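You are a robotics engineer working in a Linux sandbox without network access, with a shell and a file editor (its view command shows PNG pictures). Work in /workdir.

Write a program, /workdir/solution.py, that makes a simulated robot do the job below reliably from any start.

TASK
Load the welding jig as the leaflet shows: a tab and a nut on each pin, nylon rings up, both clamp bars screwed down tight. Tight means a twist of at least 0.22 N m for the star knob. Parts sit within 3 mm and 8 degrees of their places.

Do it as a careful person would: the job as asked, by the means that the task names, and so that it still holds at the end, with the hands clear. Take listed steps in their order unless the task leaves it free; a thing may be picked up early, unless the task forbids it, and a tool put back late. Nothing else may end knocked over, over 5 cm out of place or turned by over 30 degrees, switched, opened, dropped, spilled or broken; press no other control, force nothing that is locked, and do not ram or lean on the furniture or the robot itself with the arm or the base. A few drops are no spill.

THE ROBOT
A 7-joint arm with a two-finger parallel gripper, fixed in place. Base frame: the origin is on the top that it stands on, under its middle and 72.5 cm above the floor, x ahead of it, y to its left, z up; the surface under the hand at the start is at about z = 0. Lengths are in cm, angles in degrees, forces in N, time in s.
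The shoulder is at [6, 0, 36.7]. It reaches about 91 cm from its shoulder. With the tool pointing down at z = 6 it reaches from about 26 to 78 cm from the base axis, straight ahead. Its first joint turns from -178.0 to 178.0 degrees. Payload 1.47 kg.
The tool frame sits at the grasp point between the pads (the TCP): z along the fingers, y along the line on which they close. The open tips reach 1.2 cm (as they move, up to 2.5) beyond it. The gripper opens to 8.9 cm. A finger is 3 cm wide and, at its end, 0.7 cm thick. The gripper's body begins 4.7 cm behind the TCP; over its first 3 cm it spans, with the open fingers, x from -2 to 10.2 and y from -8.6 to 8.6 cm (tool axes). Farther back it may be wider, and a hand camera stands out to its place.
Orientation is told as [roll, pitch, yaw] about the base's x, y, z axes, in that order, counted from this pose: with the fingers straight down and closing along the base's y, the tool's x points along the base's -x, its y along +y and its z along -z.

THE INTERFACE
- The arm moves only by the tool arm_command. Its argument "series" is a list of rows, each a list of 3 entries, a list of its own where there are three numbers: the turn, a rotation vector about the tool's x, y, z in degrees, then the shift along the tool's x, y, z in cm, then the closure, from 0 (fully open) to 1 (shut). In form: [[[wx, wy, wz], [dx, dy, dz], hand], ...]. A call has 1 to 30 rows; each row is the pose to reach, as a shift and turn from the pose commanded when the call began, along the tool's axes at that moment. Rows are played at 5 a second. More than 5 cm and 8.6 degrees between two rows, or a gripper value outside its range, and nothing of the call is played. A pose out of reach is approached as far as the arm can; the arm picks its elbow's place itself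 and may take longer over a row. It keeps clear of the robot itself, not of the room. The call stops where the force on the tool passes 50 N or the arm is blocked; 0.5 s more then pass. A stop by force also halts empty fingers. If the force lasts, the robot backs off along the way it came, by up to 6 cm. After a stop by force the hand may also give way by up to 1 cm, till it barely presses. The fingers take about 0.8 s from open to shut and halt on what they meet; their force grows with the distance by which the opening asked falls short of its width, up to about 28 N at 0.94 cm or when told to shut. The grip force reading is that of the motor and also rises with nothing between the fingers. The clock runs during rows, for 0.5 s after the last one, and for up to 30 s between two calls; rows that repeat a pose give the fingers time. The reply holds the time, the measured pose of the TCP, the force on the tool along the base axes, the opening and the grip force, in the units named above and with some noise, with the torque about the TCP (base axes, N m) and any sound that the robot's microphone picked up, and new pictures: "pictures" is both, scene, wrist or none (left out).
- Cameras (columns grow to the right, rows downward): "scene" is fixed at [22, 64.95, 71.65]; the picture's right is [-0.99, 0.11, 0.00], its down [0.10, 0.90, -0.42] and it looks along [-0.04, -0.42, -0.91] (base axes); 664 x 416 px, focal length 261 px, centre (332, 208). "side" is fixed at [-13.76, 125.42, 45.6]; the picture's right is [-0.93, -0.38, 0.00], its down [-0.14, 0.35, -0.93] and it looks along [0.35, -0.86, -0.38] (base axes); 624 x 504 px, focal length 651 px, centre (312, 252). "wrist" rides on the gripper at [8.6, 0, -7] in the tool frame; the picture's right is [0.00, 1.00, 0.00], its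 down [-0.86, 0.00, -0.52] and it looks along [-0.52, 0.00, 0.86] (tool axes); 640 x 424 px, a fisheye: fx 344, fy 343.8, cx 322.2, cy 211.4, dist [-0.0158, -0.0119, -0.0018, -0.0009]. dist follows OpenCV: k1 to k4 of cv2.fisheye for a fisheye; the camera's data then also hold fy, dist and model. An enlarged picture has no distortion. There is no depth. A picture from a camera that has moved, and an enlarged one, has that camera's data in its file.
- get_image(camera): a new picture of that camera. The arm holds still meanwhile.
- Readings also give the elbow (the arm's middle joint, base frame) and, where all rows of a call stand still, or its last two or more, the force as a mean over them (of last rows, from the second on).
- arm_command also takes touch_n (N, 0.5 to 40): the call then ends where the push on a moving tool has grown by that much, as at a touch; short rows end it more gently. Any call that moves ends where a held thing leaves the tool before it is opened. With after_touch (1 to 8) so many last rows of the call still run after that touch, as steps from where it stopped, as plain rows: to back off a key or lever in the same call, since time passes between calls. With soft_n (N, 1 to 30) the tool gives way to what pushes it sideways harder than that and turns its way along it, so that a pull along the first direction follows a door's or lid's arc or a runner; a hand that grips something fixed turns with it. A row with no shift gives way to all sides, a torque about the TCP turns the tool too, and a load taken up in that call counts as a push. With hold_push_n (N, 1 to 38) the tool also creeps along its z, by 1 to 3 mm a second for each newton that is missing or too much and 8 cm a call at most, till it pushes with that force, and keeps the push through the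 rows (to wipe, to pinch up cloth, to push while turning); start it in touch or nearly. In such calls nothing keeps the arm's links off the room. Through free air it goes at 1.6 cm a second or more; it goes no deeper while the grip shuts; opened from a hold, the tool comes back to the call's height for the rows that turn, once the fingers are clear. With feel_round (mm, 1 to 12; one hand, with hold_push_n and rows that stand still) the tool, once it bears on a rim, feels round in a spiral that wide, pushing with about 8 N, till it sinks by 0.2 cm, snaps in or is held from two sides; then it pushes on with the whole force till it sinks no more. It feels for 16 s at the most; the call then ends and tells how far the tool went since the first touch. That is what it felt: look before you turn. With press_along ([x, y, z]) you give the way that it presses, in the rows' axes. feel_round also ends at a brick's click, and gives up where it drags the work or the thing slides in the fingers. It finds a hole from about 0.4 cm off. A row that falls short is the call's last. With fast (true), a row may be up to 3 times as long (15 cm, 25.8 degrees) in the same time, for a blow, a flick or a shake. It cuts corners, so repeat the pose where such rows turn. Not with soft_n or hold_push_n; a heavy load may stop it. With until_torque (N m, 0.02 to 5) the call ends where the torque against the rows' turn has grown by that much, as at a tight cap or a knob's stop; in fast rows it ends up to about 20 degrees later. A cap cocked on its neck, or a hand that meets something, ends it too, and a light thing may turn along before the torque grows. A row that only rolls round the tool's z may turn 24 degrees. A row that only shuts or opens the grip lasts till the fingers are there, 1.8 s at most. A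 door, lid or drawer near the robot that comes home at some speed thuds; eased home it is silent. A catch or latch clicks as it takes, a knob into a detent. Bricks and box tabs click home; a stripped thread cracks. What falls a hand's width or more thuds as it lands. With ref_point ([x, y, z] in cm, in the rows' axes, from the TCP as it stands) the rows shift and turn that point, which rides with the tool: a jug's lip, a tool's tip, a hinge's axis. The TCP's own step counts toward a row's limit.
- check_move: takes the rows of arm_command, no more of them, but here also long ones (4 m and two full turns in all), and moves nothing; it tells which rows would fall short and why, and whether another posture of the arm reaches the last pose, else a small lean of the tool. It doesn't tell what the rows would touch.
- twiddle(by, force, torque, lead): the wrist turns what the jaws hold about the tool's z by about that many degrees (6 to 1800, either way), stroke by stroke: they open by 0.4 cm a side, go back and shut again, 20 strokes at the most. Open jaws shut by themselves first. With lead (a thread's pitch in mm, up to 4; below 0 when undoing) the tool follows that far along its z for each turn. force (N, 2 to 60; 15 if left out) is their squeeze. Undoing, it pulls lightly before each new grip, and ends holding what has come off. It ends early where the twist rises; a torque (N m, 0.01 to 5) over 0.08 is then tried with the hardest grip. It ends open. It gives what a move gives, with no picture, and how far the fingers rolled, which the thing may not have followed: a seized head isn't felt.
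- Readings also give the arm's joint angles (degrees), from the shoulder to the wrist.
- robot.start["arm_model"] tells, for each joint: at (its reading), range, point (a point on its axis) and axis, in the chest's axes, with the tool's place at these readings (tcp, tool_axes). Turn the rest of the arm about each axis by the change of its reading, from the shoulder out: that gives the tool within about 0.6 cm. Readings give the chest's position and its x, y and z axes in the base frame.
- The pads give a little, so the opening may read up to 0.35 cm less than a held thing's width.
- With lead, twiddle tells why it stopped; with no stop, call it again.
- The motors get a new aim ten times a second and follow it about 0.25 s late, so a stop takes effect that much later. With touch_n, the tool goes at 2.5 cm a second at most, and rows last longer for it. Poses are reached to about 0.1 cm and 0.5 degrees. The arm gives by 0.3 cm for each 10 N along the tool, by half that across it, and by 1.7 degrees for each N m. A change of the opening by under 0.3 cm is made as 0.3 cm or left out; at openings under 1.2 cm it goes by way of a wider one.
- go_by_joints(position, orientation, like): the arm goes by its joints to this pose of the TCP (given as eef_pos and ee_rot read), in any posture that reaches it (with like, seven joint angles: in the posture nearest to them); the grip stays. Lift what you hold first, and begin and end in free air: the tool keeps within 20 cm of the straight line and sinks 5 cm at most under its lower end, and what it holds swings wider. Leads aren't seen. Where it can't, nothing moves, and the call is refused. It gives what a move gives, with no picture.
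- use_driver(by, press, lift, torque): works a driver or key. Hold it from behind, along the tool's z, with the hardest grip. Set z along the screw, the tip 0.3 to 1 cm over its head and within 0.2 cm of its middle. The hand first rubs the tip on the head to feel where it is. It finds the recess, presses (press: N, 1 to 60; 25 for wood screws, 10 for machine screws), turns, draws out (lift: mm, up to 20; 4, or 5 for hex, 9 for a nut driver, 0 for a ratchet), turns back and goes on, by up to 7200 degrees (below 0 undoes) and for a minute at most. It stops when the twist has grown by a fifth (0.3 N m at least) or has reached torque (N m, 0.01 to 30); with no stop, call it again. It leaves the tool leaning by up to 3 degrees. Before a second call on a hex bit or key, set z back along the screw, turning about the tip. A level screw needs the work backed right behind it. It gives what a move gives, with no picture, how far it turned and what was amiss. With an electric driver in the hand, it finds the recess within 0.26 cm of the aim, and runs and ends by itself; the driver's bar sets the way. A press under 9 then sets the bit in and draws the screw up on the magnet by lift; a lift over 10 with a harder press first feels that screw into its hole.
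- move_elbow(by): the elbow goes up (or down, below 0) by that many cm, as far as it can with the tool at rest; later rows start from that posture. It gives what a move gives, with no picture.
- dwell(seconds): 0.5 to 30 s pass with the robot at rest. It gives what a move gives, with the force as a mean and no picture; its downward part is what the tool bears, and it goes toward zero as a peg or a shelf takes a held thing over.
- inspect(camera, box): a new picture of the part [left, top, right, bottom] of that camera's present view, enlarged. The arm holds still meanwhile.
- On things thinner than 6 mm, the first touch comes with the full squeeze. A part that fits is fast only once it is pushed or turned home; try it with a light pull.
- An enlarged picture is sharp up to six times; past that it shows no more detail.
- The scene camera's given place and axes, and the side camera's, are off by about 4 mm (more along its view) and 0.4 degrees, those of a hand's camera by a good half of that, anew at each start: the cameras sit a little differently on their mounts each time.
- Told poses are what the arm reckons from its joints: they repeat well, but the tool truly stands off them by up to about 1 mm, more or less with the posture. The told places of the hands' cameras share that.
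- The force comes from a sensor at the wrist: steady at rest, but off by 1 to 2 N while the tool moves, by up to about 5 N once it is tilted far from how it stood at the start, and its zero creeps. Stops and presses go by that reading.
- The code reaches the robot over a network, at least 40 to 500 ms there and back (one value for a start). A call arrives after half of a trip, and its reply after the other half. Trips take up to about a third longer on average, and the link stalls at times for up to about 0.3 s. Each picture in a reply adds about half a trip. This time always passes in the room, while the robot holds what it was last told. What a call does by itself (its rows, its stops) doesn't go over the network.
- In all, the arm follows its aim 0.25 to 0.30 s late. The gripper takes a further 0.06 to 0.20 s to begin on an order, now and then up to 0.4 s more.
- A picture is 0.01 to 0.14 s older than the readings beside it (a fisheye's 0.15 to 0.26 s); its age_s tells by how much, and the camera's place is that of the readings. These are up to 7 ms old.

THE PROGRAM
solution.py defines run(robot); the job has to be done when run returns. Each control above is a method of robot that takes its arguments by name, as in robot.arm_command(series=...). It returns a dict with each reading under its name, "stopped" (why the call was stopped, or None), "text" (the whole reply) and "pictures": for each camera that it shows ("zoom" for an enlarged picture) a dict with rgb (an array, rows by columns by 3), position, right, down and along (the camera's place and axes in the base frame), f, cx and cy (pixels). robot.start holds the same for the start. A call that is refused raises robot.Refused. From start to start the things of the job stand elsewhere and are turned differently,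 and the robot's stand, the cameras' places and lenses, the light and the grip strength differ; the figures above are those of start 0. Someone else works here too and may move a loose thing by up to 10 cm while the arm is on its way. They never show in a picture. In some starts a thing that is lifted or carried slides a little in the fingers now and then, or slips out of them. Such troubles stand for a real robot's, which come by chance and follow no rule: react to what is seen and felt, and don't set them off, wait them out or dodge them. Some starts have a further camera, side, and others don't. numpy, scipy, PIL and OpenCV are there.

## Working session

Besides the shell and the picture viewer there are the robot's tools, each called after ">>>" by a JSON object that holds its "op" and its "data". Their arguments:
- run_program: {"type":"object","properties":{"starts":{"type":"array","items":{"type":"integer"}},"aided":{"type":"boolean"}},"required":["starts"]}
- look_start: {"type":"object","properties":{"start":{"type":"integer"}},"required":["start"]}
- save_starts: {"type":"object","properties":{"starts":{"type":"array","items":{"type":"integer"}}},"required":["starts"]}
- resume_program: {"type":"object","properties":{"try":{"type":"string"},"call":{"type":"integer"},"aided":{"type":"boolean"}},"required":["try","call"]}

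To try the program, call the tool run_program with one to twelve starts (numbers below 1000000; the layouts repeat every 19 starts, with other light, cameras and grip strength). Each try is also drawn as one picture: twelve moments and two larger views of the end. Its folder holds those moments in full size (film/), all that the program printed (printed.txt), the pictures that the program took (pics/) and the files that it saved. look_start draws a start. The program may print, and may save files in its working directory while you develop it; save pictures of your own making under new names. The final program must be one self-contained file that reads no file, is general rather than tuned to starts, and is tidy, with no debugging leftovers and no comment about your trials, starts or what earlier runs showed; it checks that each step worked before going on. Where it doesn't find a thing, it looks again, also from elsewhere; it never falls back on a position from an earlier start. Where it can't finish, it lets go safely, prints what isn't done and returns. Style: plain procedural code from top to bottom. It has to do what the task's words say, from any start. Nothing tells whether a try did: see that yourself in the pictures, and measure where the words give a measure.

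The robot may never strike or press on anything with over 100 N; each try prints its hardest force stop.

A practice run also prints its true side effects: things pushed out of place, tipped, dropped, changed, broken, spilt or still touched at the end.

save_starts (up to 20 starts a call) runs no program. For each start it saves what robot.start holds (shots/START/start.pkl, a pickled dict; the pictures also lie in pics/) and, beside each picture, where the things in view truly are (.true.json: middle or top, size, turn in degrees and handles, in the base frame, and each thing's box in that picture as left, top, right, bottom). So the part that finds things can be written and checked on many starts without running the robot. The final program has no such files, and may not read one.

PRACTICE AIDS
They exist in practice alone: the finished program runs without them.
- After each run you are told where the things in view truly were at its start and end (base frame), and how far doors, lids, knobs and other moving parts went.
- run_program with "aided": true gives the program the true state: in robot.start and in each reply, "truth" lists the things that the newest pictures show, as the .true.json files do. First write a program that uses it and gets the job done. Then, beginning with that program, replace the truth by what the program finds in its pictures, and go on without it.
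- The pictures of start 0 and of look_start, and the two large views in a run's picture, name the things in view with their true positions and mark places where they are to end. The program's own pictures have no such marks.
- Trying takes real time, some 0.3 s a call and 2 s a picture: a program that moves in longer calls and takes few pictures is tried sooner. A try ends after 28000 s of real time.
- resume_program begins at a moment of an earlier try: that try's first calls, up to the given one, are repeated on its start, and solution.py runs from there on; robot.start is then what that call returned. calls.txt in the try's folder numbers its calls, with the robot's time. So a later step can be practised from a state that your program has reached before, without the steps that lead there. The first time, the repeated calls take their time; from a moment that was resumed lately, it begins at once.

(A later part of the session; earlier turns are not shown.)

```bash
cd /workdir && cat src/78_survey* src/80_plan*
```

```text
# ---------------------------------------------------------------- keeping track of the parts

def missing(job, kind):
    return NEEDED[kind] - sum(part["kind"] == kind for part in job["parts"])


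def over_jig(job, T):
    x, y, _ = apply(inverse(job["jig"]), T[:3, 3])
    return abs(x) < PLATE[0] and PLATE[1] < y < PLATE[2]


def candidates(job, view, kind):
    """Poses beside the jig at which this picture seems to show a part that isn't known yet, the best first."""
    eye = view["T"][:3, 3]
    places = likely_places(view, kind, raised(RESTS[kind][0], RISER_TOP if kind == "tab" else 0), eye, min(40, 1.1 * eye[2]))
    for score, T in sorted(places, key=lambda place: -place[0])[:40]:
        known = with_blocks(job, view)
        if over_jig(job, T) or hidden(T[None, :3, 3], eye, known["blocks"], -0.2)[0] or not has_colour_of(view, kind, T):
            continue
        T, quality = fit([known], SHAPES[kind], T, [0.5, 0.5, 0, 0, 0, 8], 0.3)
        if score + quality > 0.9:
            yield T


def look_again(job, part):
    """Refine a loose part's pose from an enlarged picture. False if it isn't there."""
    kind, T = part["kind"], part["T"]
    view = with_blocks(job, photograph(job, T[:3, 3], norm(HALF_SIZE[kind]) + 1.5), part)
    turns = np.arange(-30, 30, 5) if SYMMETRY[kind] == 60 else np.arange(-12, 13, 1.5)
    T, quality = fit_part(view, kind, [nudged(T, np.r_[0, 0, 0, 0, 0, turn], np.eye(3)) for turn in turns], 1.1)
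    good = quality > min(GOOD_FIT, 0.7 * part.get("quality", 1))
    if good:
        part["T"] = T
    return good


def note_parts(job, view):
    """Add the missing parts that this picture shows, lying as they were laid out, to the known ones."""
    for kind in NEEDED:
        for T in itertools.islice(candidates(job, view, kind), missing(job, kind) and missing(job, kind) + 2):
            part = {"kind": kind, "T": T, "seated": False}
            if missing(job, kind) and look_again(job, part):
                job["parts"].append(part)


def fade_known(job, view):
    """The view with the edges of all known things faded, so that what is new stands out."""
    view = with_blocks(job, view)
    known = np.zeros(view["rgb"].shape[:2], np.float32)
    things = [(JIG_OUTLINE, job["jig"]), (BOARD, job["board"])] + [(SHAPES[part["kind"]], part["T"]) for part in job["parts"]]
    for shape, T in things:
        radius = round(0.13 * pixels_per_cm(view, T[:3, 3]))
        for pixel in project(view, apply(T, seen_edges(view, shape, T)[:, :3])):
            cv2.circle(known, np.round(pixel).astype(int).tolist(), radius, 1, -1)
    novelty = 1 - 0.7 * known
    return dict(view, novelty=novelty, field=view["field"] * novelty[..., None])


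def could_lie(job, kind, T, slack):
    """True if a part at this pose would touch something without being inside it, and is no known or oft-missed one."""
    known = any(is_near(T, part["T"], 1.4, 180) for part in job["parts"] if part["kind"] == kind)
    misses = sum(is_near(T, other, 1.4, 180) for other in job["misses"])
    gap = clearance(apply(T, SHAPES[kind]["edges"][::2, :3]), [dict(thing, margin=0) for thing in surroundings(job)])
    return abs(gap) < slack and not known and misses < 3


def locate(job, kind, views, centre, extent):
    """Fits of a part that lies in any way near the centre, as (quality, pose), the best first."""
    fits, each = [], max(3, round(60 / extent ** 1.3))
    for any_lean in (False, True):
        starts = []
        for T in likely_poses(views, kind, centre, extent, any_lean)[:600]:
            if len(starts) < 30 and sum(is_near(T, other, 1.5, 180) for other in starts) < each and could_lie(job, kind, T, 1.3):
                starts.append(T)
        for start in starts:
            T, quality = fit(views, SHAPES[kind], start, [0.5, 0.5, 0.5, 12, 12, 12], 0.4)
            if could_lie(job, kind, T, 0.5) and sum(has_colour_of(view, kind, T) for view in views) > len(views) / 2:
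                fits.append((quality, T))
        if any(quality > 0.68 for quality, _ in fits):
            break
    return sorted(fits, key=lambda entry: -entry[0])


def settled(kind, T):
    """A measured pose made exactly level, and put on the surface under it, where it nearly is."""
    for axis in (T[:3, 2], T[:3, 1]):
        if abs(axis[2]) > 0.99:
            T = nudged(T, np.r_[0, 0, 0, np.degrees(np.cross(axis, (0, 0, np.sign(axis[2]))))], np.eye(3))
    underside = apply(T, SHAPES[kind]["edges"][:, :3])[:, 2].min()
    gap = min(np.array([0, BOARD_TOP, PLATE_TOP, RISER_TOP, PAD_TOP, PAD_TOP + 0.6]) - underside, key=abs)
    return raised(T, gap) if abs(gap) < 0.25 else T


def search_spot(job, kind, centre, extent):
    """Look at a spot from three sides for a part that may lie in any way. Returns the fits, the best first."""
    centre, views = np.r_[centre[:2], 2.0], []
    for twists in ((0, 20, -20), (110, 80, 50, 30), (-110, -80, -50, -30)):
        if any(look_at(job, centre, distance + 1.2 * extent, 10, twists, slanted=True) for distance in (14, 20, 27)):
            views.append(fade_known(job, photograph(job, centre, extent + 3)))
    return locate(job, kind, views, centre, extent) if len(views) > 1 else []


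def search_areas(job, near):
    """Where to look for a part that was last near a place, as (centre, extent): there first, then ever farther off."""
    on_jig = [(apply(job["jig"], (x, 0, 0)), 6) for x in (-12, 0, 12)]
    on_bench = [(spot, 11) for spot in near + grid(job["jig"][:3, 0], job["jig"][:3, 1], 80, 16)
                if (job["bench"][:, :3] @ spot < job["bench"][:, 3] + 8).all() and norm(spot - near) > 1]
    return [(near, 4), (near, 11)] + sorted(on_jig + on_bench, key=lambda area: norm(area[0] - near))


def seek_part(job, kind, near):
    """Search for a missing part, checking each likely place from close by. True if it was found and noted."""
    job["opening"] = FULL_OPENING
    checked = []
    for centre, extent in search_areas(job, np.r_[near[:2], 0]):
        likely = []
        for quality, T in search_spot(job, kind, centre, extent):
            if quality > FAINT_FIT and all(norm(T[:2, 3] - spot[:2]) > 2 for spot in checked + likely):
                likely.append(T[:3, 3])
        for spot in likely[:4]:
            checked.append(spot)
            for quality, T in search_spot(job, kind, spot, 2)[:1]:
                if quality > CLOSE_FIT:
                    job["parts"].append({"kind": kind, "T": settled(kind, T), "seated": False, "quality": quality})
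                    return True
    return False


def place_board(tabs):
    """The board's pose from the tabs that lie on it."""
    turn = flat(0, 0, 0, bearing(sum(heading(2 * bearing(T[:3, 0])) for T in tabs)) / 2)
    spots = apply(inverse(turn), [T[:3, 3] for T in tabs])
    return turn @ flat(*(spots.min(0) + spots.max(0))[:2] / 2)


def survey(job):
    """From high above, find the parts, the board and the cartons. True if the board was found."""
    jig, views = job["jig"], []
    for x, y in ((0, 4), (30, 10), (-30, 10), (0, 16), (30, -10), (-30, -10), (48, 4), (0, -14), (-14, 16), (14, 16)):
        if len(views) >= 3 and not any(missing(job, kind) for kind in NEEDED):
            break
        if look_at(job, apply(jig, (x, y, 0)), 40, SAFE_HEIGHT):
            views.append(photograph(job))
            note_parts(job, views[-1])
    tabs = [part["T"] for part in job["parts"] if part["kind"] == "tab"]
    if len(tabs) < 3:
        return False
    job["board"] = place_board(tabs)
    job["fixed"] += [obstacle(moved_solid(job["board"], planes), 0.05) for planes in BOARD["solids"]]
    job["fixed"] += [obstacle(planes, 0.9) for planes in find_cartons(views, jig, tabs)]
    standing = [part["T"][:3, 3] for part in job["parts"]] + [apply(job["leaflet"], (x, 0, 0)) for x in (-21, 21)]
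    job["bench"] = solid(hull_of(standing + [apply(jig, (x, -14, 0)) for x in (-17, 17)]), -1, 9)
    return True


# ---------------------------------------------------------------- planning grasps

def off_upright(kind, T):
    """How far a part leans; tabs and bars are the same either way up."""
    return min(lean_of(T), 180 - lean_of(T)) if SYMMETRY[kind] == 180 else lean_of(T)


def closing_ways(kind, T):
    """The point at which to take a part, and the ways to close on it there: (direction, width, extra cost)."""
    sizes, axes, height = 2 * np.array(HALF_SIZE[kind]), T[:3, :3], 0
    if kind == "knob":
        height, width = (HUB_HEIGHT, HUB_WIDTH) if lean_of(T) > 150 else (STAR_HEIGHT, sizes[0])
        ways = [(axes @ heading(bearing(axes[2]) + turn), width, 0) for turn in range(0, 180, 15)]
    elif kind == "nut":
        ways = [(axes @ heading(turn + 30 * i), sizes[i], 35 * (1 - i)) for turn in (0, 60, 120) for i in (0, 1)]
        ways.append((axes[:, 2], sizes[2], 0))
    else:
        ways = [(axes[:, i], sizes[i], 0) for i in range(3) if sizes[i] < FULL_OPENING]
    return apply(T, (0, 0, height)), [way for way in ways if abs(way[0][2]) < 0.72]


def grasp_pose(point, azimuth, width, depth, tilt=0, roll=0):
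    """The tool's pose that has the point on its pads and the leading corner of the fingers this deep below it."""
    sine, cosine = abs(np.sin(np.radians(tilt))), np.cos(np.radians(tilt))
    inset = min(1.5, max(depth, 0.3) / (2 * sine + 1e-9))
    on_pads = (np.sign(tilt) * (inset - 1.5), 0, finger_reach(width) - (depth - inset * sine) / cosine)
    return hand_pose(point, azimuth, tilt, roll) @ pose(-np.array(on_pads))


def grasps(job, kind, T):
    """Ways to take a part, the plainest first. Fingers that close askew or rolled turn the part as they meet it."""
    middle, closings = closing_ways(kind, T)
    outward, twist_now = bearing(middle - SHOULDER), twist_of(job["commanded"])
    ways = []
    for (direction, width, extra), side in itertools.product(closings, (-90, 90)):
        azimuth = bearing(direction) + side
        slope = np.sign(side) * -np.degrees(np.arcsin(direction[2]))
        along, length = heading(azimuth), 1.2
        if SYMMETRY[kind] == 180:
            axis = np.abs(along @ T[:3, :3]).argmax()
            along, length = T[:3, axis], HALF_SIZE[kind][axis]
        twist = wrap(azimuth - outward)
        for tilt in TILTS:
            cost = extra + abs(tilt) + abs(slope) + 0.06 * (abs(twist) + abs(twist - twist_now))
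            if off_upright(kind, T) > 25:
                cost += 4 * max(6, best_set_down(kind, inverse(hand_pose(middle, azimuth, tilt, slope)) @ T)[1])
            rolls = {*ROLLS[kind], -round(slope)} if abs(slope) < 30 else ROLLS[kind]
            for skew, roll, offset, depth in itertools.product(SKEWS[kind], rolls, OFFSETS[kind], DEPTHS[kind]):
                if abs(offset) < length - 0.4:
                    total = cost + 3 * abs(skew) + 5 * abs(roll) + 15 * abs(offset) + 20 * (DEPTHS[kind][0] - depth)
                    ways.append((total, middle + offset * along, azimuth, width, depth, tilt, slope, skew, roll))
    for cost, point, azimuth, width, depth, tilt, slope, skew, roll in sorted(ways, key=lambda way: way[0]):
        spread = width + (0.3 if kind == "nut" and skew else 3.2 * abs(np.tan(np.radians(skew))))
        yield {"tool": grasp_pose(point, azimuth + skew, width, depth, tilt, slope + roll), "cost": cost, "width": width,
               "grip": inverse(grasp_pose(point, azimuth, width, depth, tilt, slope)) @ T, "square": abs(roll) < 4,
               "spread": spread + 2 * HALF_SIZE[kind][2] * abs(np.sin(np.radians(roll)))}


def way_in(job, tool, widths, obstacles):
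    """A pose above the grasp from which the hand can go straight in, or None."""
    if room_at(job, tool, widths, obstacles) < 0:
        return None
    back = -tool[:3, 2] / max(0.75, -tool[2, 2])
    for direction in (np.array([0, 0, 1]), back)[::1 if lean_of(tool) > 158 else -1]:
        if all(room_at(job, pose(share * LIFT * direction) @ tool, widths, obstacles) >= 0 for share in (1, 0.6, 0.3)):
            return pose(LIFT * direction) @ tool
    return None


def way_out(job, kind, T, grasp, obstacles):
    """Waypoints that bring the grasped part into free air, if need be from under something; or None."""
    tool, points = grasp["tool"], part_points(kind, T)
    tight = min(0, clearance(points, obstacles)) - 0.03
    rise = (grasp["hover"] - tool)[:3, 3]
    slides = [distance * heading(bearing(tool[:3, 1]) + turn) + (0, 0, 0.1) for distance in (1, 3, 5) for turn in (90, -90, 0, 180)]
    for slide, lift in [(0 * rise, rise), (0 * rise, np.array([0, 0, LIFT]))] + [(slide, rise) for slide in slides]:
        shifts = np.vstack([np.linspace(0 * slide, slide, 4)[1:], np.linspace(slide, slide + lift, 9)[1:]])
        if (all(clearance(points + shift, obstacles) >= tight for shift in shifts) and clearance(points + shifts[-1], obstacles) >= 0
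                and all(room_at(job, pose(shift) @ tool, [grasp["width"]], obstacles) >= 0 for shift in shifts[[2, 4, -1]])):
            return [pose(slide) @ tool, pose(slide + lift) @ tool]
    return None


def seating_height(kind):
    """How far above its seat a part is held to be clear of the pin or stud."""
    top = PIN_TOP if kind in ("tab", "nut") else STUD_TOP
    return top + HALF_SIZE[kind][2] - SEAT_HEIGHT[kind]


def plan_seating(job, kind, grip, width, seat, obstacles, start):
    """The way round in which a part with this grip can best be put on its seat, or None."""
    upright = np.eye(4) if lean_of(start @ grip) < 90 or SYMMETRY[kind] != 180 else pose(turn=(180, 0, 0))
    options = []
    for yaw in range(0, 360, 20 if kind == "knob" else SYMMETRY[kind]):
        T = seat @ flat(0, 0, 0, yaw) @ upright
        tool = T @ inverse(grip)
        twist = twist_of(tool)
        options.append((0.1 * (abs(twist - twist_of(start)) + abs(twist)) + strain(job, tool), yaw, T, tool))
    for _, _, T, tool in sorted(options):
        if (room_at(job, tool, (width, width + 0.7), obstacles) >= 0
                and room_at(job, raised(tool, seating_height(kind) + 2), [width + 0.7], obstacles) >= 0):
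            return T
    return None


def best_set_down(kind, grip):
    """The tilt and roll of the hand that bring a held part nearest to upright, and the lean that is left."""
    tilt, roll = np.radians(SET_DOWN_TURNS).T
    upright = np.column_stack([np.sin(tilt) * np.cos(roll), -np.sin(roll), -np.cos(tilt) * np.cos(roll)]) @ grip[:3, 2]
    leans = np.degrees(np.arccos(np.clip(np.abs(upright) if SYMMETRY[kind] == 180 else upright, -1, 1)))
    return SET_DOWN_TURNS[leans.argmin()], leans.min()


def plan_grasp(job, part, seat, limit=HOPELESS_COST):
    """The best clear grasp that costs less than the limit, counting what it takes to seat the part; or None."""
    kind, T = part["kind"], part["T"]
    obstacles = surroundings(job, part)
    best = None
    for grasp in grasps(job, kind, T):
        tool = grasp["tool"]
        if grasp["cost"] >= limit:
            break
        if any(is_near(tool, other, 0.7, 7) for other in part.get("failed", [])):
            continue
        for spare in (1.6, 0.8):
            grasp["opening"] = grasp["spread"] + spare
            grasp["hover"] = way_in(job, tool, (grasp["opening"], grasp["width"]), obstacles)
            if grasp["hover"] is not None:
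                break
        grasp["exit"] = None if grasp["hover"] is None else way_out(job, kind, T, grasp, obstacles)
        if grasp["exit"] is None:
            continue
        goal = plan_seating(job, kind, grasp["grip"], grasp["width"], seat, obstacles, tool) if grasp["square"] else None
        grasp["direct"] = goal is not None
        grasp["cost"] += 0.5 * strain(job, tool) + (strain(job, goal @ inverse(grasp["grip"])) if grasp["direct"] else REGRASP_COST)
        if grasp["cost"] < limit and attainable(job, tool) and attainable(job, grasp["hover"]):
            best, limit = grasp, grasp["cost"]
    return best


def free_places(job, seat):
    """Tool poses that stand the held part on free spots of the bench, the roomy and near ones first."""
    kind, grip, obstacles = job["held"]["kind"], job["grip"], surroundings(job)
    widths = (job["width"], job["width"] + 1.5)
    things = [thing for thing in obstacles if len(thing["planes"]) > 1]
    turns = best_set_down(kind, grip)[0]
    spots = [spot for spot in job["jig"][:3, 3] + grid(job["jig"][:3, 0], job["jig"][:3, 1], 45, 2.5)
             if (job["bench"][:, :3] @ spot < job["bench"][:, 3]).all() and 27 < norm((spot - SHOULDER)[:2]) < 64]
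    space = [clearance(spot + np.array([(0, 0, 0.5), (0, 0, 8)]), things) - HALF_SIZE[kind][1] for spot in spots]
    cost = [norm(spot - job["tool"][:3, 3]) + norm(spot - seat[:3, 3]) - 12 * min(room, 6) for spot, room in zip(spots, space)]
    for spot in [spots[i] for i in np.argsort(cost) if space[i] > 1.5]:
        for twist in (0, 45, -45, 90, -90):
            tool = hand_pose((0, 0, 0), bearing(spot - SHOULDER) + twist, *turns)
            points = np.vstack([part_points(kind, tool @ grip)] + [apply(tool, hand_points(round(width, 1))) for width in widths])
            tool[:3, 3] = spot - (*(tool @ grip)[:2, 3], points[:, 2].min())
            if (clearance(part_points(kind, tool @ grip), things) >= 1.5
                    and room_at(job, raised(tool, 0.2), widths, obstacles) >= 0
                    and room_at(job, raised(tool, LIFT), widths, obstacles) >= 0):
                yield tool


def plan_set_down(job, seat):
    """A tool pose that puts the held part on the bench, if possible where it can be taken to its seat; or None."""
    part, grip = job["held"], job["grip"]
    places = list(itertools.islice(free_places(job, seat), 12))
    for tool in places if best_set_down(part["kind"], grip)[1] < 30 else []:
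        T = tool @ grip
        lying = {"kind": part["kind"], "T": flat(*T[:2, 3], 0, bearing(T[:3, 0])) @ RESTS[part["kind"]][0]}
        if (plan_grasp(job, lying, seat, 50) or {}).get("direct"):
            return tool
    return places[0] if places else None


def plan_drag(job, part):
    """A pose with the shut fingertips on top of a part on the bench, and a shift toward more room; or None."""
    obstacles, points = surroundings(job, part), part_points(part["kind"], part["T"])
    if points[:, 2].min() > 0.4:
        return None
    things = [thing for thing in obstacles if thing["planes"][:, :2].any()]
    top, tight = np.r_[part["T"][:2, 3], points[:, 2].max()], min(0, clearance(points, things)) - 0.03
    shifts = [DRAG * heading(angle) for angle in range(0, 360, 20)]
    shifts = [shift for shift in shifts if all(clearance(points + share * shift, things) >= tight for share in (0.1, 0.3, 0.6, 1))]
    for shift in sorted(shifts, key=lambda shift: -clearance(points + shift, things))[:5]:
        for tilt, twist in itertools.product((0, 15, -15, 30, -28, 45), (0, 30, -30, 60, -60, 90, -90, 120, -120)):
            tool = grasp_pose(top, bearing(top - SHOULDER) + twist, 0, 0, tilt)
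            if all(room_at(job, raised(T, height), [0], obstacles) >= 0 for T in (tool, pose(shift) @ tool) for height in (0, LIFT)):
                return tool, shift
    return None
```

```bash
cd /workdir && cat src/30_shapes* src/50_find*; cat dev/hook.py dev/inject.py; ls runs | tail -30
```

```text
# ---------------------------------------------------------------- shapes
# A shape holds edge points with their tangents, upright round rods (x, y, radius,
# bottom, top), whose outline depends on the view, and convex solids that hide things.

def polygon(radius, corners, x=0.0, y=0.0):
    angles = np.radians(np.arange(corners) * 360 / corners)
    return np.column_stack([x + radius * np.cos(angles), y + radius * np.sin(angles)])


def rectangle(x0, x1, y0, y1):
    return np.array([(x0, y0), (x1, y0), (x1, y1), (x0, y1)], float)


def hull_of(points):
    """The convex outline round points, seen from above."""
    return cv2.convexHull(np.array(points, np.float32)[:, :2].copy())[:, 0].astype(float)


def solid(outline, bottom, top):
    """Planes (normal, offset) of an upright convex prism."""
    along = unit(np.roll(outline, -1, 0) - outline)
    normals = np.column_stack([along[:, 1], -along[:, 0]])
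    walls = np.column_stack([normals, np.zeros(len(outline)), (normals * outline).sum(1)])
    return np.vstack([walls, (0, 0, 1, top), (0, 0, -1, -bottom)])


def moved_solid(T, planes):
    normals = planes[:, :3] @ T[:3, :3].T
    return np.column_stack([normals, planes[:, 3] + normals @ T[:3, 3]])


def line(start, end, step):
    start, end = np.array(start, float), np.array(end, float)
    count = max(1, round(norm(end - start) / step))
    points = start + (np.arange(count)[:, None] + 0.5) / count * (end - start)
    return np.hstack([points, np.tile(unit(end - start), (count, 1))])


def loop(outline, z, step):
    return np.vstack([line((*a, z), (*b, z), step) for a, b in zip(outline, np.roll(outline, -1, 0))])


def circle(radius, z, count, x=0.0, y=0.0):
    return loop(polygon(radius / np.cos(np.pi / count), count, x, y), z, np.inf)


def prism_edges(outline, bottom, top, step):
    uprights = [line((*corner, bottom), (*corner, top), step) for corner in outline]
    return np.vstack([loop(outline, bottom, step), loop(outline, top, step)] + uprights)


def make_shape(edges, solids, rods=()):
    return {"edges": np.vstack(edges), "solids": list(solids), "rods": list(rods)}


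def jig_shape():
    plate = rectangle(-PLATE[0], PLATE[0], PLATE[1], PLATE[2])
    fence = rectangle(-FENCE[0], FENCE[0], FENCE[1], FENCE[2])
    edges = [loop(plate, PLATE_TOP, 0.5), line((-FENCE[0], FENCE[2], FENCE_TOP), (FENCE[0], FENCE[2], FENCE_TOP), 1.0)]
    solids = [solid(plate, 0, PLATE_TOP), solid(fence, PLATE_TOP, FENCE_TOP)]
    rods = []
    for x in (1 - PLATE[0], PLATE[0] - 1):
        edges += [circle(SCREW[0], SCREW[1], 12, x, y) for y in (PLATE[1] + 1, PLATE[2] - 1)]
    for x in PINS:
        pad = rectangle(x - PAD[0], x + PAD[0], -PAD[1], PAD[1])
        edges.append(prism_edges(pad, PLATE_TOP, PAD_TOP, 0.35))
        solids += [solid(pad, PLATE_TOP, PAD_TOP), solid(polygon(PIN_RADIUS, 8, x), PAD_TOP, PIN_TOP)]
        rods.append((x, 0, PIN_RADIUS, PAD_TOP + 0.8, PIN_TOP - 0.5))
    for x in STUDS:
        solids.append(solid(polygon(STUD_RADIUS, 8, x, STUD_Y), PLATE_TOP, STUD_TOP))
        rods.append((x, STUD_Y, STUD_RADIUS, PLATE_TOP + 0.3, STUD_TOP - 0.3))
    return make_shape(edges, solids, rods)


def jig_outline():
    """All edges of the jig, closely spaced, also those that are too faint to fit."""
    boxes = [(rectangle(-PLATE[0], PLATE[0], PLATE[1], PLATE[2]), 0, PLATE_TOP),
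             (rectangle(-FENCE[0], FENCE[0], FENCE[1], FENCE[2]), PLATE_TOP, FENCE_TOP)]
    boxes += [(rectangle(x - PAD[0], x + PAD[0], -PAD[1], PAD[1]), PLATE_TOP, PAD_TOP) for x in PINS]
    tips = [circle(PIN_RADIUS, PIN_TOP - 0.2, 16, x) for x in PINS] + [circle(STUD_RADIUS, STUD_TOP, 16, x, STUD_Y) for x in STUDS]
    return make_shape([JIG["edges"]] + tips + [prism_edges(*box, 0.1) for box in boxes], JIG["solids"], JIG["rods"])


def tab_shape():
    outline = rectangle(-2.9, 2.9, -2.0, 2.0)
    edges = [prism_edges(outline, -0.3, 0.3, 0.2), circle(0.6, 0.3, 24), circle(0.6, -0.3, 24)]
    return make_shape(edges, [solid(outline, -0.3, 0.3)])


def nut_shape():
    """Corners along x, the nylon ring on top."""
    hexagon = polygon(0.95, 6)
    edges = [prism_edges(hexagon, -0.51, 0.085, 0.12), circle(0.745, 0.6, 36), circle(0.575, 0.6, 36),
             circle(0.445, 0.52, 16), circle(0.45, -0.6, 24)]
    solids = [solid(hexagon, -0.51, 0.085), solid(polygon(0.745, 18), 0, 0.52)]
    return make_shape(edges, solids, [(0, 0, 0.745, 0.35, 0.6)])


def bar_shape():
    outline = rectangle(-5.5, 5.5, -0.9, 0.9)
    edges = [prism_edges(outline, -0.7, 0.7, 0.2), circle(0.47, 0.7, 28), circle(0.47, -0.7, 28)]
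    return make_shape(edges, [solid(outline, -0.7, 0.7)])


def knob_shape():
    """A star with six lobes on a round hub."""
    star = polygon(1, 72) * (1.66 + 0.14 * np.cos(np.radians(np.arange(72) * 30))[:, None])
    edges = [loop(star, 0.28, np.inf), loop(0.98 * star, 1.315, np.inf), circle(0.885, -1.335, 24)]
    solids = [solid(polygon(1.8, 6), 0.28, 1.315), solid(polygon(0.885, 12), -1.35, 0.3)]
    lobes = [(x, y, 0.47, 0.3, 1.25) for x, y in polygon(1.33, 6)]
    return make_shape(edges, solids, lobes + [(0, 0, 0.885, -1.35, 0.05)])


def leaflet_shape():
    """The sloping sheet with its printed frames; the origin is the middle of its foot."""
    lines = [(-21, 0, 21, 0), (-21, 30.4, 21, 30.4), (-21, 0, -21, 30.4), (21, 0, 21, 30.4),
             (-20, 0.9, 20, 0.9), (-20, 14.1, 20, 14.1), (-20, 27.3, 20, 27.3), (-10.1, 1, -10.1, 27),
             (0, 14, 0, 27), (10.1, 14, 10.1, 27), (5.05, 1, 5.05, 14), (-20.2, 1, -20.2, 27), (20.2, 1, 20.2, 27)]
    up = np.array([0, np.cos(np.radians(LEAFLET_SLOPE)), np.sin(np.radians(LEAFLET_SLOPE))])
    edges = [line((x0, 0, 0) + h0 * up, (x1, 0, 0) + h1 * up, 1.0) for x0, h0, x1, h1 in lines]
    return make_shape(edges, [np.vstack([solid(rectangle(-21, 21, 0, 19.5), 0, 26.5), (0, -up[2], up[1], 0)])])


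def board_shape():
    """The board with a riser under each tab; x runs along the tabs."""
    boxes = [(rectangle(-8.8, 8.8, -7.5, 7.5), 0, BOARD_TOP)]
    boxes += [(rectangle(x - 2.4, x + 2.4, y - 1.2, y + 1.2), BOARD_TOP, RISER_TOP) for x in (-4.6, 4.6) for y in (-4, 4)]
    return make_shape([prism_edges(*box, 0.1) for box in boxes], [solid(*box) for box in boxes])


def finger_reach(width):
    """How far the fingertips stand beyond the TCP at this opening."""
    return -3.0 + np.sqrt(5.5 ** 2 - (width / 2 - 0.9) ** 2)


def finger_solids(tool, width):
    """The fingers and their links, drawn generously, as things that hide the view."""
    tip, inner = finger_reach(width), width / 2 - 0.02
    pieces = [(1.7, inner, inner + 0.9, tip - 5.5, tip + 0.2), (1.5, inner + 0.3, inner + 1.6, tip - 5.5, tip - 1.0),
              (1.8, inner + 0.1, inner + 3.0, tip - 7.0, tip - 3.4), (1.4, inner + 0.1, inner + 6.0, tip - 9.0, tip - 4.6)]
    return [moved_solid(tool, solid(rectangle(-half, half, *sorted((side * near, side * far))), back, front))
            for half, near, far, back, front in pieces for side in (-1, 1)]


def hidden(points, eye, solids, slack=0.04):
    """Which points lie behind one of the solids, seen from the eye."""
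    rays = eye - points
    result = np.zeros(len(points), bool)
    for planes in solids:
        rate = rays @ planes[:, :3].T + 1e-12
        meet = (planes[:, 3] - slack - points @ planes[:, :3].T) / rate
        result |= np.where(rate < 0, meet, 0).max(1).clip(0) < np.where(rate > 0, meet, 1).min(1).clip(None, 1)
    return result


JIG = jig_shape()
JIG_OUTLINE = jig_outline()
LEAFLET = leaflet_shape()
BOARD = board_shape()
SHAPES = {"tab": tab_shape(), "nut": nut_shape(), "bar": bar_shape(), "knob": knob_shape()}
RESTS = {"tab": [pose((0, 0, 0.3))],
         "nut": [pose((0, 0, 0.6)), pose((0, 0, 0.6), (180, 0, 0)), pose((0, 0, 0.82), (90, 0, 0))],
         "bar": [pose((0, 0, 0.7)), pose((0, 0, 0.9), (90, 0, 0))],
         "knob": [pose((0, 0, 1.35)), pose((0, 0, 1.35), (180, 0, 0)), pose((0, 0, 1.8), (90, 0, 0))]}


# ---------------------------------------------------------------- finding things

def plan_view(view, centre, extent, cell, z):
    """The picture redrawn from above on the level z: colours, where they are valid, and the points."""
    ticks = np.arange(-extent, extent + cell / 2, cell)
    points = np.stack(np.broadcast_arrays(centre[0] + ticks, centre[1] + ticks[:, None], z), -1)
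    pixels = project(view, points)
    ahead = (points - view["T"][:3, 3]) @ view["T"][:3, 2] > 0
    return sample(view["rgb"].astype(np.float32), pixels) + 4, in_picture(view, pixels) & ahead, points


def warmth_of(colour):
    return (colour[..., 0] - colour[..., 2]) / colour.sum(-1)


def is_red(colour):
    return colour @ (1, -2, 1) > 0.09 * colour.sum(-1)


def spot_jig(view):
    """Rough pose of the jig from its four copper pads on a grey plate, and how clear that pattern is."""
    cell = 0.5
    colour, valid, points = plan_view(view, (25, 0), 70, cell, PAD_TOP)
    warmth = cv2.blur(warmth_of(colour), (3, 3))
    on_pad, between = np.where(valid, warmth, -1), np.where(valid, warmth, 1)
    best = (-1, None)
    for yaw in range(0, 180, 3):
        def shifted(image, x, y):
            return np.roll(image, -np.round(apply(flat(0, 0, 0, yaw), (x, y, 0))[1::-1] / cell).astype(int), (0, 1))

        pads = [np.maximum(shifted(on_pad, x, -1.5), shifted(on_pad, x, 1.5)) for x in PINS]
        middles = sum(shifted(on_pad, x, y) for x in PINS for y in (-2, 2)) / 8
        gaps = [shifted(between, x, 0) for x in (-15.5, -8.5, -1, 1, 8.5, 15.5)]
        score = 0.7 * np.min(pads, 0) + 0.3 * middles - np.max(gaps, 0)
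        if score.max() > best[0]:
            best = (score.max(), flat(*points.reshape(-1, 3)[score.argmax(), :2], 0, yaw))
    return best


def response(field, offsets, tangents):
    """How well edge points at these pixel offsets, with these tangents, agree with an edge field at each pixel."""
    spots = np.round(offsets).astype(int)
    half = np.abs(spots).max()
    kernel = np.zeros((2 * half + 1, 2 * half + 1, 2), np.float32)
    np.add.at(kernel, (spots[:, 1] + half, spots[:, 0] + half), -doubled(tangents) / len(spots))
    return sum(cv2.filter2D(field[..., i], -1, kernel[..., i], borderType=cv2.BORDER_CONSTANT) for i in (0, 1))


def yaw_span(kind, rest):
    """The turn after which a part that lies in this way looks the same again."""
    return SYMMETRY[kind] if SYMMETRY[kind] == 180 or abs(rest[2, 2]) > 0.9 else 360


def likely_places(view, kind, rest, centre, extent):
    """Poses at which the outline of a part, lying in this way, stands out in the picture: (score, pose)."""
    shape, cell, top = SHAPES[kind], 0.15, rest[2, 3] + 0.8 * HALF_SIZE[kind][2]
    colour, valid, points = plan_view(view, centre, extent, cell, top)
    field = edge_field({"rgb": colour, "valid": valid}, 1.0) * valid[..., None]
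    starts = [flat(0, 0, 0, yaw) @ rest for yaw in np.arange(0, yaw_span(kind, rest), min(15, 22 / HALF_SIZE[kind][0]))]
    best, choice = np.zeros(valid.shape, np.float32), np.zeros(valid.shape, int)
    for index, T in enumerate(starts):
        edges = facing_edges(shape, T, (0, 0, 300))
        edges = edges[norm(edges[:, 3:] @ T[:2, :3].T) > 0.7]
        score = response(field, apply(T, edges[:, :3])[:, :2] / cell, unit(edges[:, 3:] @ T[:2, :3].T))
        choice[score > best] = index
        best = np.maximum(best, score)
    peaks = np.argwhere((best == ndimage.maximum_filter(best, int(2.4 * HALF_SIZE[kind][1] / cell))) & (best > 0.25))
    return [(best[i, j], flat(*points[i, j, :2]) @ starts[choice[i, j]]) for i, j in peaks]


def attitudes(kind, any_lean):
    """Turns in which a part may lie: on a level surface, or also leaning on something."""
    if not any_lean:
        leans = [pose(turn=turn_of(rest)) for rest in RESTS[kind]]
    elif SYMMETRY[kind] == 60:
        leans = [pose(turn=(lean, 0, 0)) @ flat(0, 0, 0, spin) for lean in range(0, 181, 18) for spin in (0, 20, 40)]
    else:
        pitches, rolls = LEANS[kind]
        leans = [pose(turn=(0, pitch, 0)) @ pose(turn=(roll, 0, 0)) for pitch in pitches for roll in rolls]
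    step = min(20, 24 / HALF_SIZE[kind][0])
    return [flat(0, 0, 0, yaw) @ lean for lean in leans for yaw in np.arange(0, yaw_span(kind, lean), step)]


def likely_poses(views, kind, centre, extent, any_lean):
    """The poses near the centre at which a part's edges stand out in all the views together, the best first."""
    shape, level, fine = SHAPES[kind], 2.5, 0.05
    cell = 0.15 if kind == "nut" else 0.25
    span = extent + 6
    ticks = np.arange(-extent, extent + cell / 2, cell)
    places = np.stack(np.meshgrid(centre[0] + ticks, centre[1] + ticks, np.arange(0.3, 7.5, 2 * cell)), -1)

    def on_level(view, points):
        eye = view["T"][:3, 3]
        return (eye[:2] + (points - eye)[..., :2] * (eye[2] - level) / (eye[2] - points[..., 2:]) - centre[:2] + span) / cell

    fields, spots = [], []
    for view in views:
        colour, valid, points = plan_view(view, centre, span, fine, level)
        field = edge_field({"rgb": colour, "valid": valid}) * (valid * sample(view["novelty"], project(view, points)))[..., None]
        every = round(cell / fine)
        fields.append(cv2.GaussianBlur(field.astype(np.float32), (0, 0), 0.7 * every)[::every, ::every])
        spots.append(on_level(view, places).astype(np.float32).reshape(len(ticks), -1, 2))
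    ranked = []
    for turn in attitudes(kind, any_lean):
        T, score = pose((*centre[:2], level)) @ turn, 0
        for view, field, where in zip(views, fields, spots):
            edges = facing_edges(shape, T, view["T"][:3, 3])
            at = on_level(view, apply(T, edges[:, :3]))
            along = unit(on_level(view, apply(T, edges[:, :3] + 0.01 * edges[:, 3:])) - at)
            score = score + cv2.remap(response(field, at - span / cell, along), where, None, cv2.INTER_LINEAR)
        score = score.reshape(places.shape[:3])
        best = score.max(2)
        peaks = np.argwhere(best == ndimage.maximum_filter(best, round(2.5 / cell)))
        for i, j in sorted(peaks, key=lambda peak: -best[tuple(peak)])[:12]:
            ranked.append((best[i, j], pose(places[i, j, score[i, j].argmax()]) @ turn))
    return [T for _, T in sorted(ranked, key=lambda entry: -entry[0])]


def has_colour_of(view, kind, T):
    """Bars are red, knobs are black, tabs and nuts are grey."""
    x, y, z = 0.6 * np.array(HALF_SIZE[kind])
    colour = np.median(sample(view["rgb"], project(view, apply(T, box_points((-x, x), (-y, y), (z, z), 0.4)))), 0) + 4.0
    if kind == "bar" or is_red(colour):
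        return kind == "bar" and is_red(colour)
    if kind == "knob":
        return colour.sum() < 0.55 * np.percentile(view["rgb"][::8, ::8].sum(2), 75)
    return kind == "nut" or warmth_of(colour) < 0.23


def fit_part(view, kind, guesses, extent):
    """The best fit of a resting part within extent of the guessed poses, and its quality."""
    step = max(0.06, extent / 12)
    likely = search(view, SHAPES[kind], guesses, grid((1, 0, 0), (0, 1, 0), extent, step), step, keep=4)
    fits = [fit([view], SHAPES[kind], T, [0.5, 0.5, 0, 0, 0, 8], 2.5 * step) for T in likely]
    return max(fits, key=lambda entry: entry[1], default=(guesses[0], 0.0))


def fit_leaflet(view, jig):
    """The pose of the leaflet that stands behind the jig, and the quality of the fit."""
    starts = [jig @ flat(0, 22, 0, yaw) for yaw in np.arange(-30, 31, 2)]
    likely = search(view, LEAFLET, starts, grid(jig[:3, 0], jig[:3, 1], 13, 0.5), 0.35, keep=4)
    return max((fit([view], LEAFLET, T, [1, 1, 0.2, 0, 0, 3], 0.7) for T in likely), key=lambda entry: entry[1])


def find_cartons(views, jig, tabs):
    """Solids round the large brown patches of the bench, other than the board under the tabs."""
    cell, brown = 0.5, False
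    for view in views:
        colour, valid, points = plan_view(view, jig[:3, 3], 70, cell, 0)
        warmth = cv2.blur(warmth_of(colour), (3, 3))
        bench = np.median(warmth[valid & (norm(points - view["T"][:3, 3]) < view["T"][2, 3] + 8)])
        brown = brown | ndimage.binary_opening(valid & (warmth > bench + 0.08) & ~is_red(colour), np.ones((3, 3)))
    for T in tabs:
        brown &= norm((points - T[:3, 3])[..., :2]) > 7
    brown &= (np.abs(apply(inverse(jig), points)[..., :2]) > (PLATE[0] + 2, PLATE[2] + 2)).any(-1)
    labels, count = ndimage.label(ndimage.binary_closing(brown, np.ones((7, 7))))
    patches = [points[labels == label] for label in range(1, count + 1)]
    return [solid(hull_of(patch), 0, CARTON_TOP) for patch in patches if len(patch) * cell ** 2 > 90]




# ---- development hooks
import pickle as _pk, time as _tm
np.set_printoptions(precision=2, suppress=True, linewidth=200)
_D = {'n': 0, 'depth': 0}
def log(*a):
    with open('log.txt', 'a') as f: print('  ' * _D['depth'] + ' '.join(str(x) for x in a), file=f)
def _p(T):
    return '[%.2f %.2f %.2f | az %.1f lean %.1f]' % (*T[:3, 3], bearing(T[:3, 0]), min(lean_of(T), 180 - lean_of(T)) if T[2,2]<-0.3 else lean_of(T))
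def _s(x):
    if isinstance(x, np.ndarray) and x.shape == (4, 4): return _p(x)
    if isinstance(x, dict):
        if 'robot' in x: return ''
        if 'rgb' in x: return 'view%s' % x.get('id', '')
        if 'kind' in x and 'T' in x: return '<%s %s>' % (x['kind'], _p(x['T']))
        if 'edges' in x: return 'shape'
        return '{' + ', '.join('%s: %s' % (k, _s(v)) for k, v in x.items()) + '}'
    if isinstance(x, (list, tuple)): return '(' + ', '.join(_s(y) for y in x[:5]) + (' ..%d' % len(x) if len(x) > 5 else '') + ')'
    if isinstance(x, (float, np.floating)): return '%.2f' % x
    if isinstance(x, np.ndarray) and x.size > 12: return 'array%s' % (x.shape,)
    return str(x)
def _trace(name, enter=False):
    f = globals().get(name)
    if f is None: return
    def g(*a, **k):
        args = ' '.join(_s(x) for x in a if _s(x)) + ''.join(' %s=%s' % (n, _s(v)) for n, v in k.items())
        t = _tm.process_time()
        if enter:
            log('>', name, args); _D['depth'] += 1
        try: r = f(*a, **k)
        finally:
            if enter: _D['depth'] -= 1
        t = _tm.process_time() - t
        log('<' if enter else '-', name, '' if enter else args, '=>', _s(r), '(%.1fs)' % t if t > 1 else '')
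        return r
    globals()[name] = g
_KNOWN = {'stops so far', 'mean force', "joints allow a turn about the tool's z of", 'clock','eef_pos','ee_rot','ft_force','torque','width','gripper_force','joint angles','elbow','chest position','chest axes','stopped','text','pictures','truth','arm_model'}
_take = take_reading
def take_reading(job, reply, planned=None):
    r = _take(job, reply, planned); _D['job'] = job
    log('.', 't%.0f' % reply['clock'], _p(job['tool']), 'w%.2f' % reply['width'], 'F', reply['ft_force'], 'M', reply['torque'], 'J', [int(j) for j in reply['joint angles']], reply.get('stopped') or '',
        'g%.0f' % reply['gripper_force'], *['KEY %s: %s' % (k, str(v)[:100]) for k, v in reply.items() if k not in _KNOWN])
    return r
_photo = photograph
def photograph(job, *a, **k):
    v = _photo(job, *a, **k); _D['n'] += 1; v['id'] = _D['n']
    _pk.dump({k: x for k, x in v.items() if k != 'rgb'} | {'png': cv2.imencode('.jpg', v['rgb'][..., ::-1], [cv2.IMWRITE_JPEG_QUALITY, 97])[1], 'tool': job['tool'], 'width': job['width'], 'jig': job['jig']}, open('v%03d.pkl' % v['id'], 'wb'))
    log('* view%d' % v['id'], 'f%.0f' % v['f'][0])
    return v

class _Spy:
    def __init__(self, robot): self.r = robot
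    def __getattr__(self, n):
        f = getattr(self.r, n)
        if n != 'check_move': return f
        def g(**k):
            try: r = f(**k)
            except self.r.Refused as e:
                log('! check refused', str(e)[:200]); raise
            if 'fall short' in r['text']: log('! check', len(k['series']), r['text'][:260].replace('\n', ' '))
            return r
        return g
# practice drops (development only)
import random as _rnd
_I={'n':0,'dropped':set()}
_follow=follow
def follow(job, waypoints, stride=4.5, **o):
    if job['held'] is not None and stride==2.5 and _I.get('armed') and job['commanded'][2,3]<20 and waypoints[-1][2,3]<20:
        _I['armed']=False
        poses=stepped(job['commanded'],waypoints,stride)
        over=[i for i,T in enumerate(poses) if over_jig(job,T@job['grip'])]
        u=_I['rng'].random()
        k=_I['rng'].choice(over) if over and u<0.7 else _I['rng'].randrange(len(poses))
        if k>2: _follow(job,poses[:k-1],stride)
        part=poses[max(0,k-1):k+1]; part=stepped(job['commanded'],part,stride); w=job['width']
        rows=rows_for(job['commanded'],part+[part[-1]]*3,w+0.9)
        take_reading(job,job['robot'].arm_command(series=rows),part[-1]); set_opening(job,0)
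        log('INJECTED DROP',job['held']['kind'],apply(inverse(job['jig']),(job['tool']@job['grip'])[:3,3]))
        return False
    return _follow(job,waypoints,stride,**o)
_fill=fill
def fill(job,kind,seat):
    _I.setdefault('rng',_rnd.Random(int(abs(job['jig'][0,3])*1000)+SEED))
    _I['armed']=_I['rng'].random()<RATE[kind]
    return _fill(job,kind,seat)
def tighten(job,knob,seat): return True
def true_loose(job,kind):
    r=job['robot'].get_image(camera='wrist'); L=r['truth']; L=L['things'] if isinstance(L,dict) else L
    if isinstance(L,dict): L=sum((v['things'] if isinstance(v,dict) else v for v in L.values()),[])
    L=[t for t in L if t['name'].endswith(kind)]
    return [t for t in L if all(norm(np.array(t['centre'])-p['T'][:3,3])>0.7 for p in job['parts'] if p['kind']==kind)]
015_start15
015_start16
015_start17
015_start6
015_start9
016_start10
016_start12
016_start13
016_start14
016_start15
016_start16
016_start17
016_start6
016_start9
017_start12
017_start14
017_start15
017_start19
017_start20
017_start21
017_start22
017_start23
018_start24
018_start25
018_start26
018_start27
018_start28
018_start29
018_start30
018_start31
```

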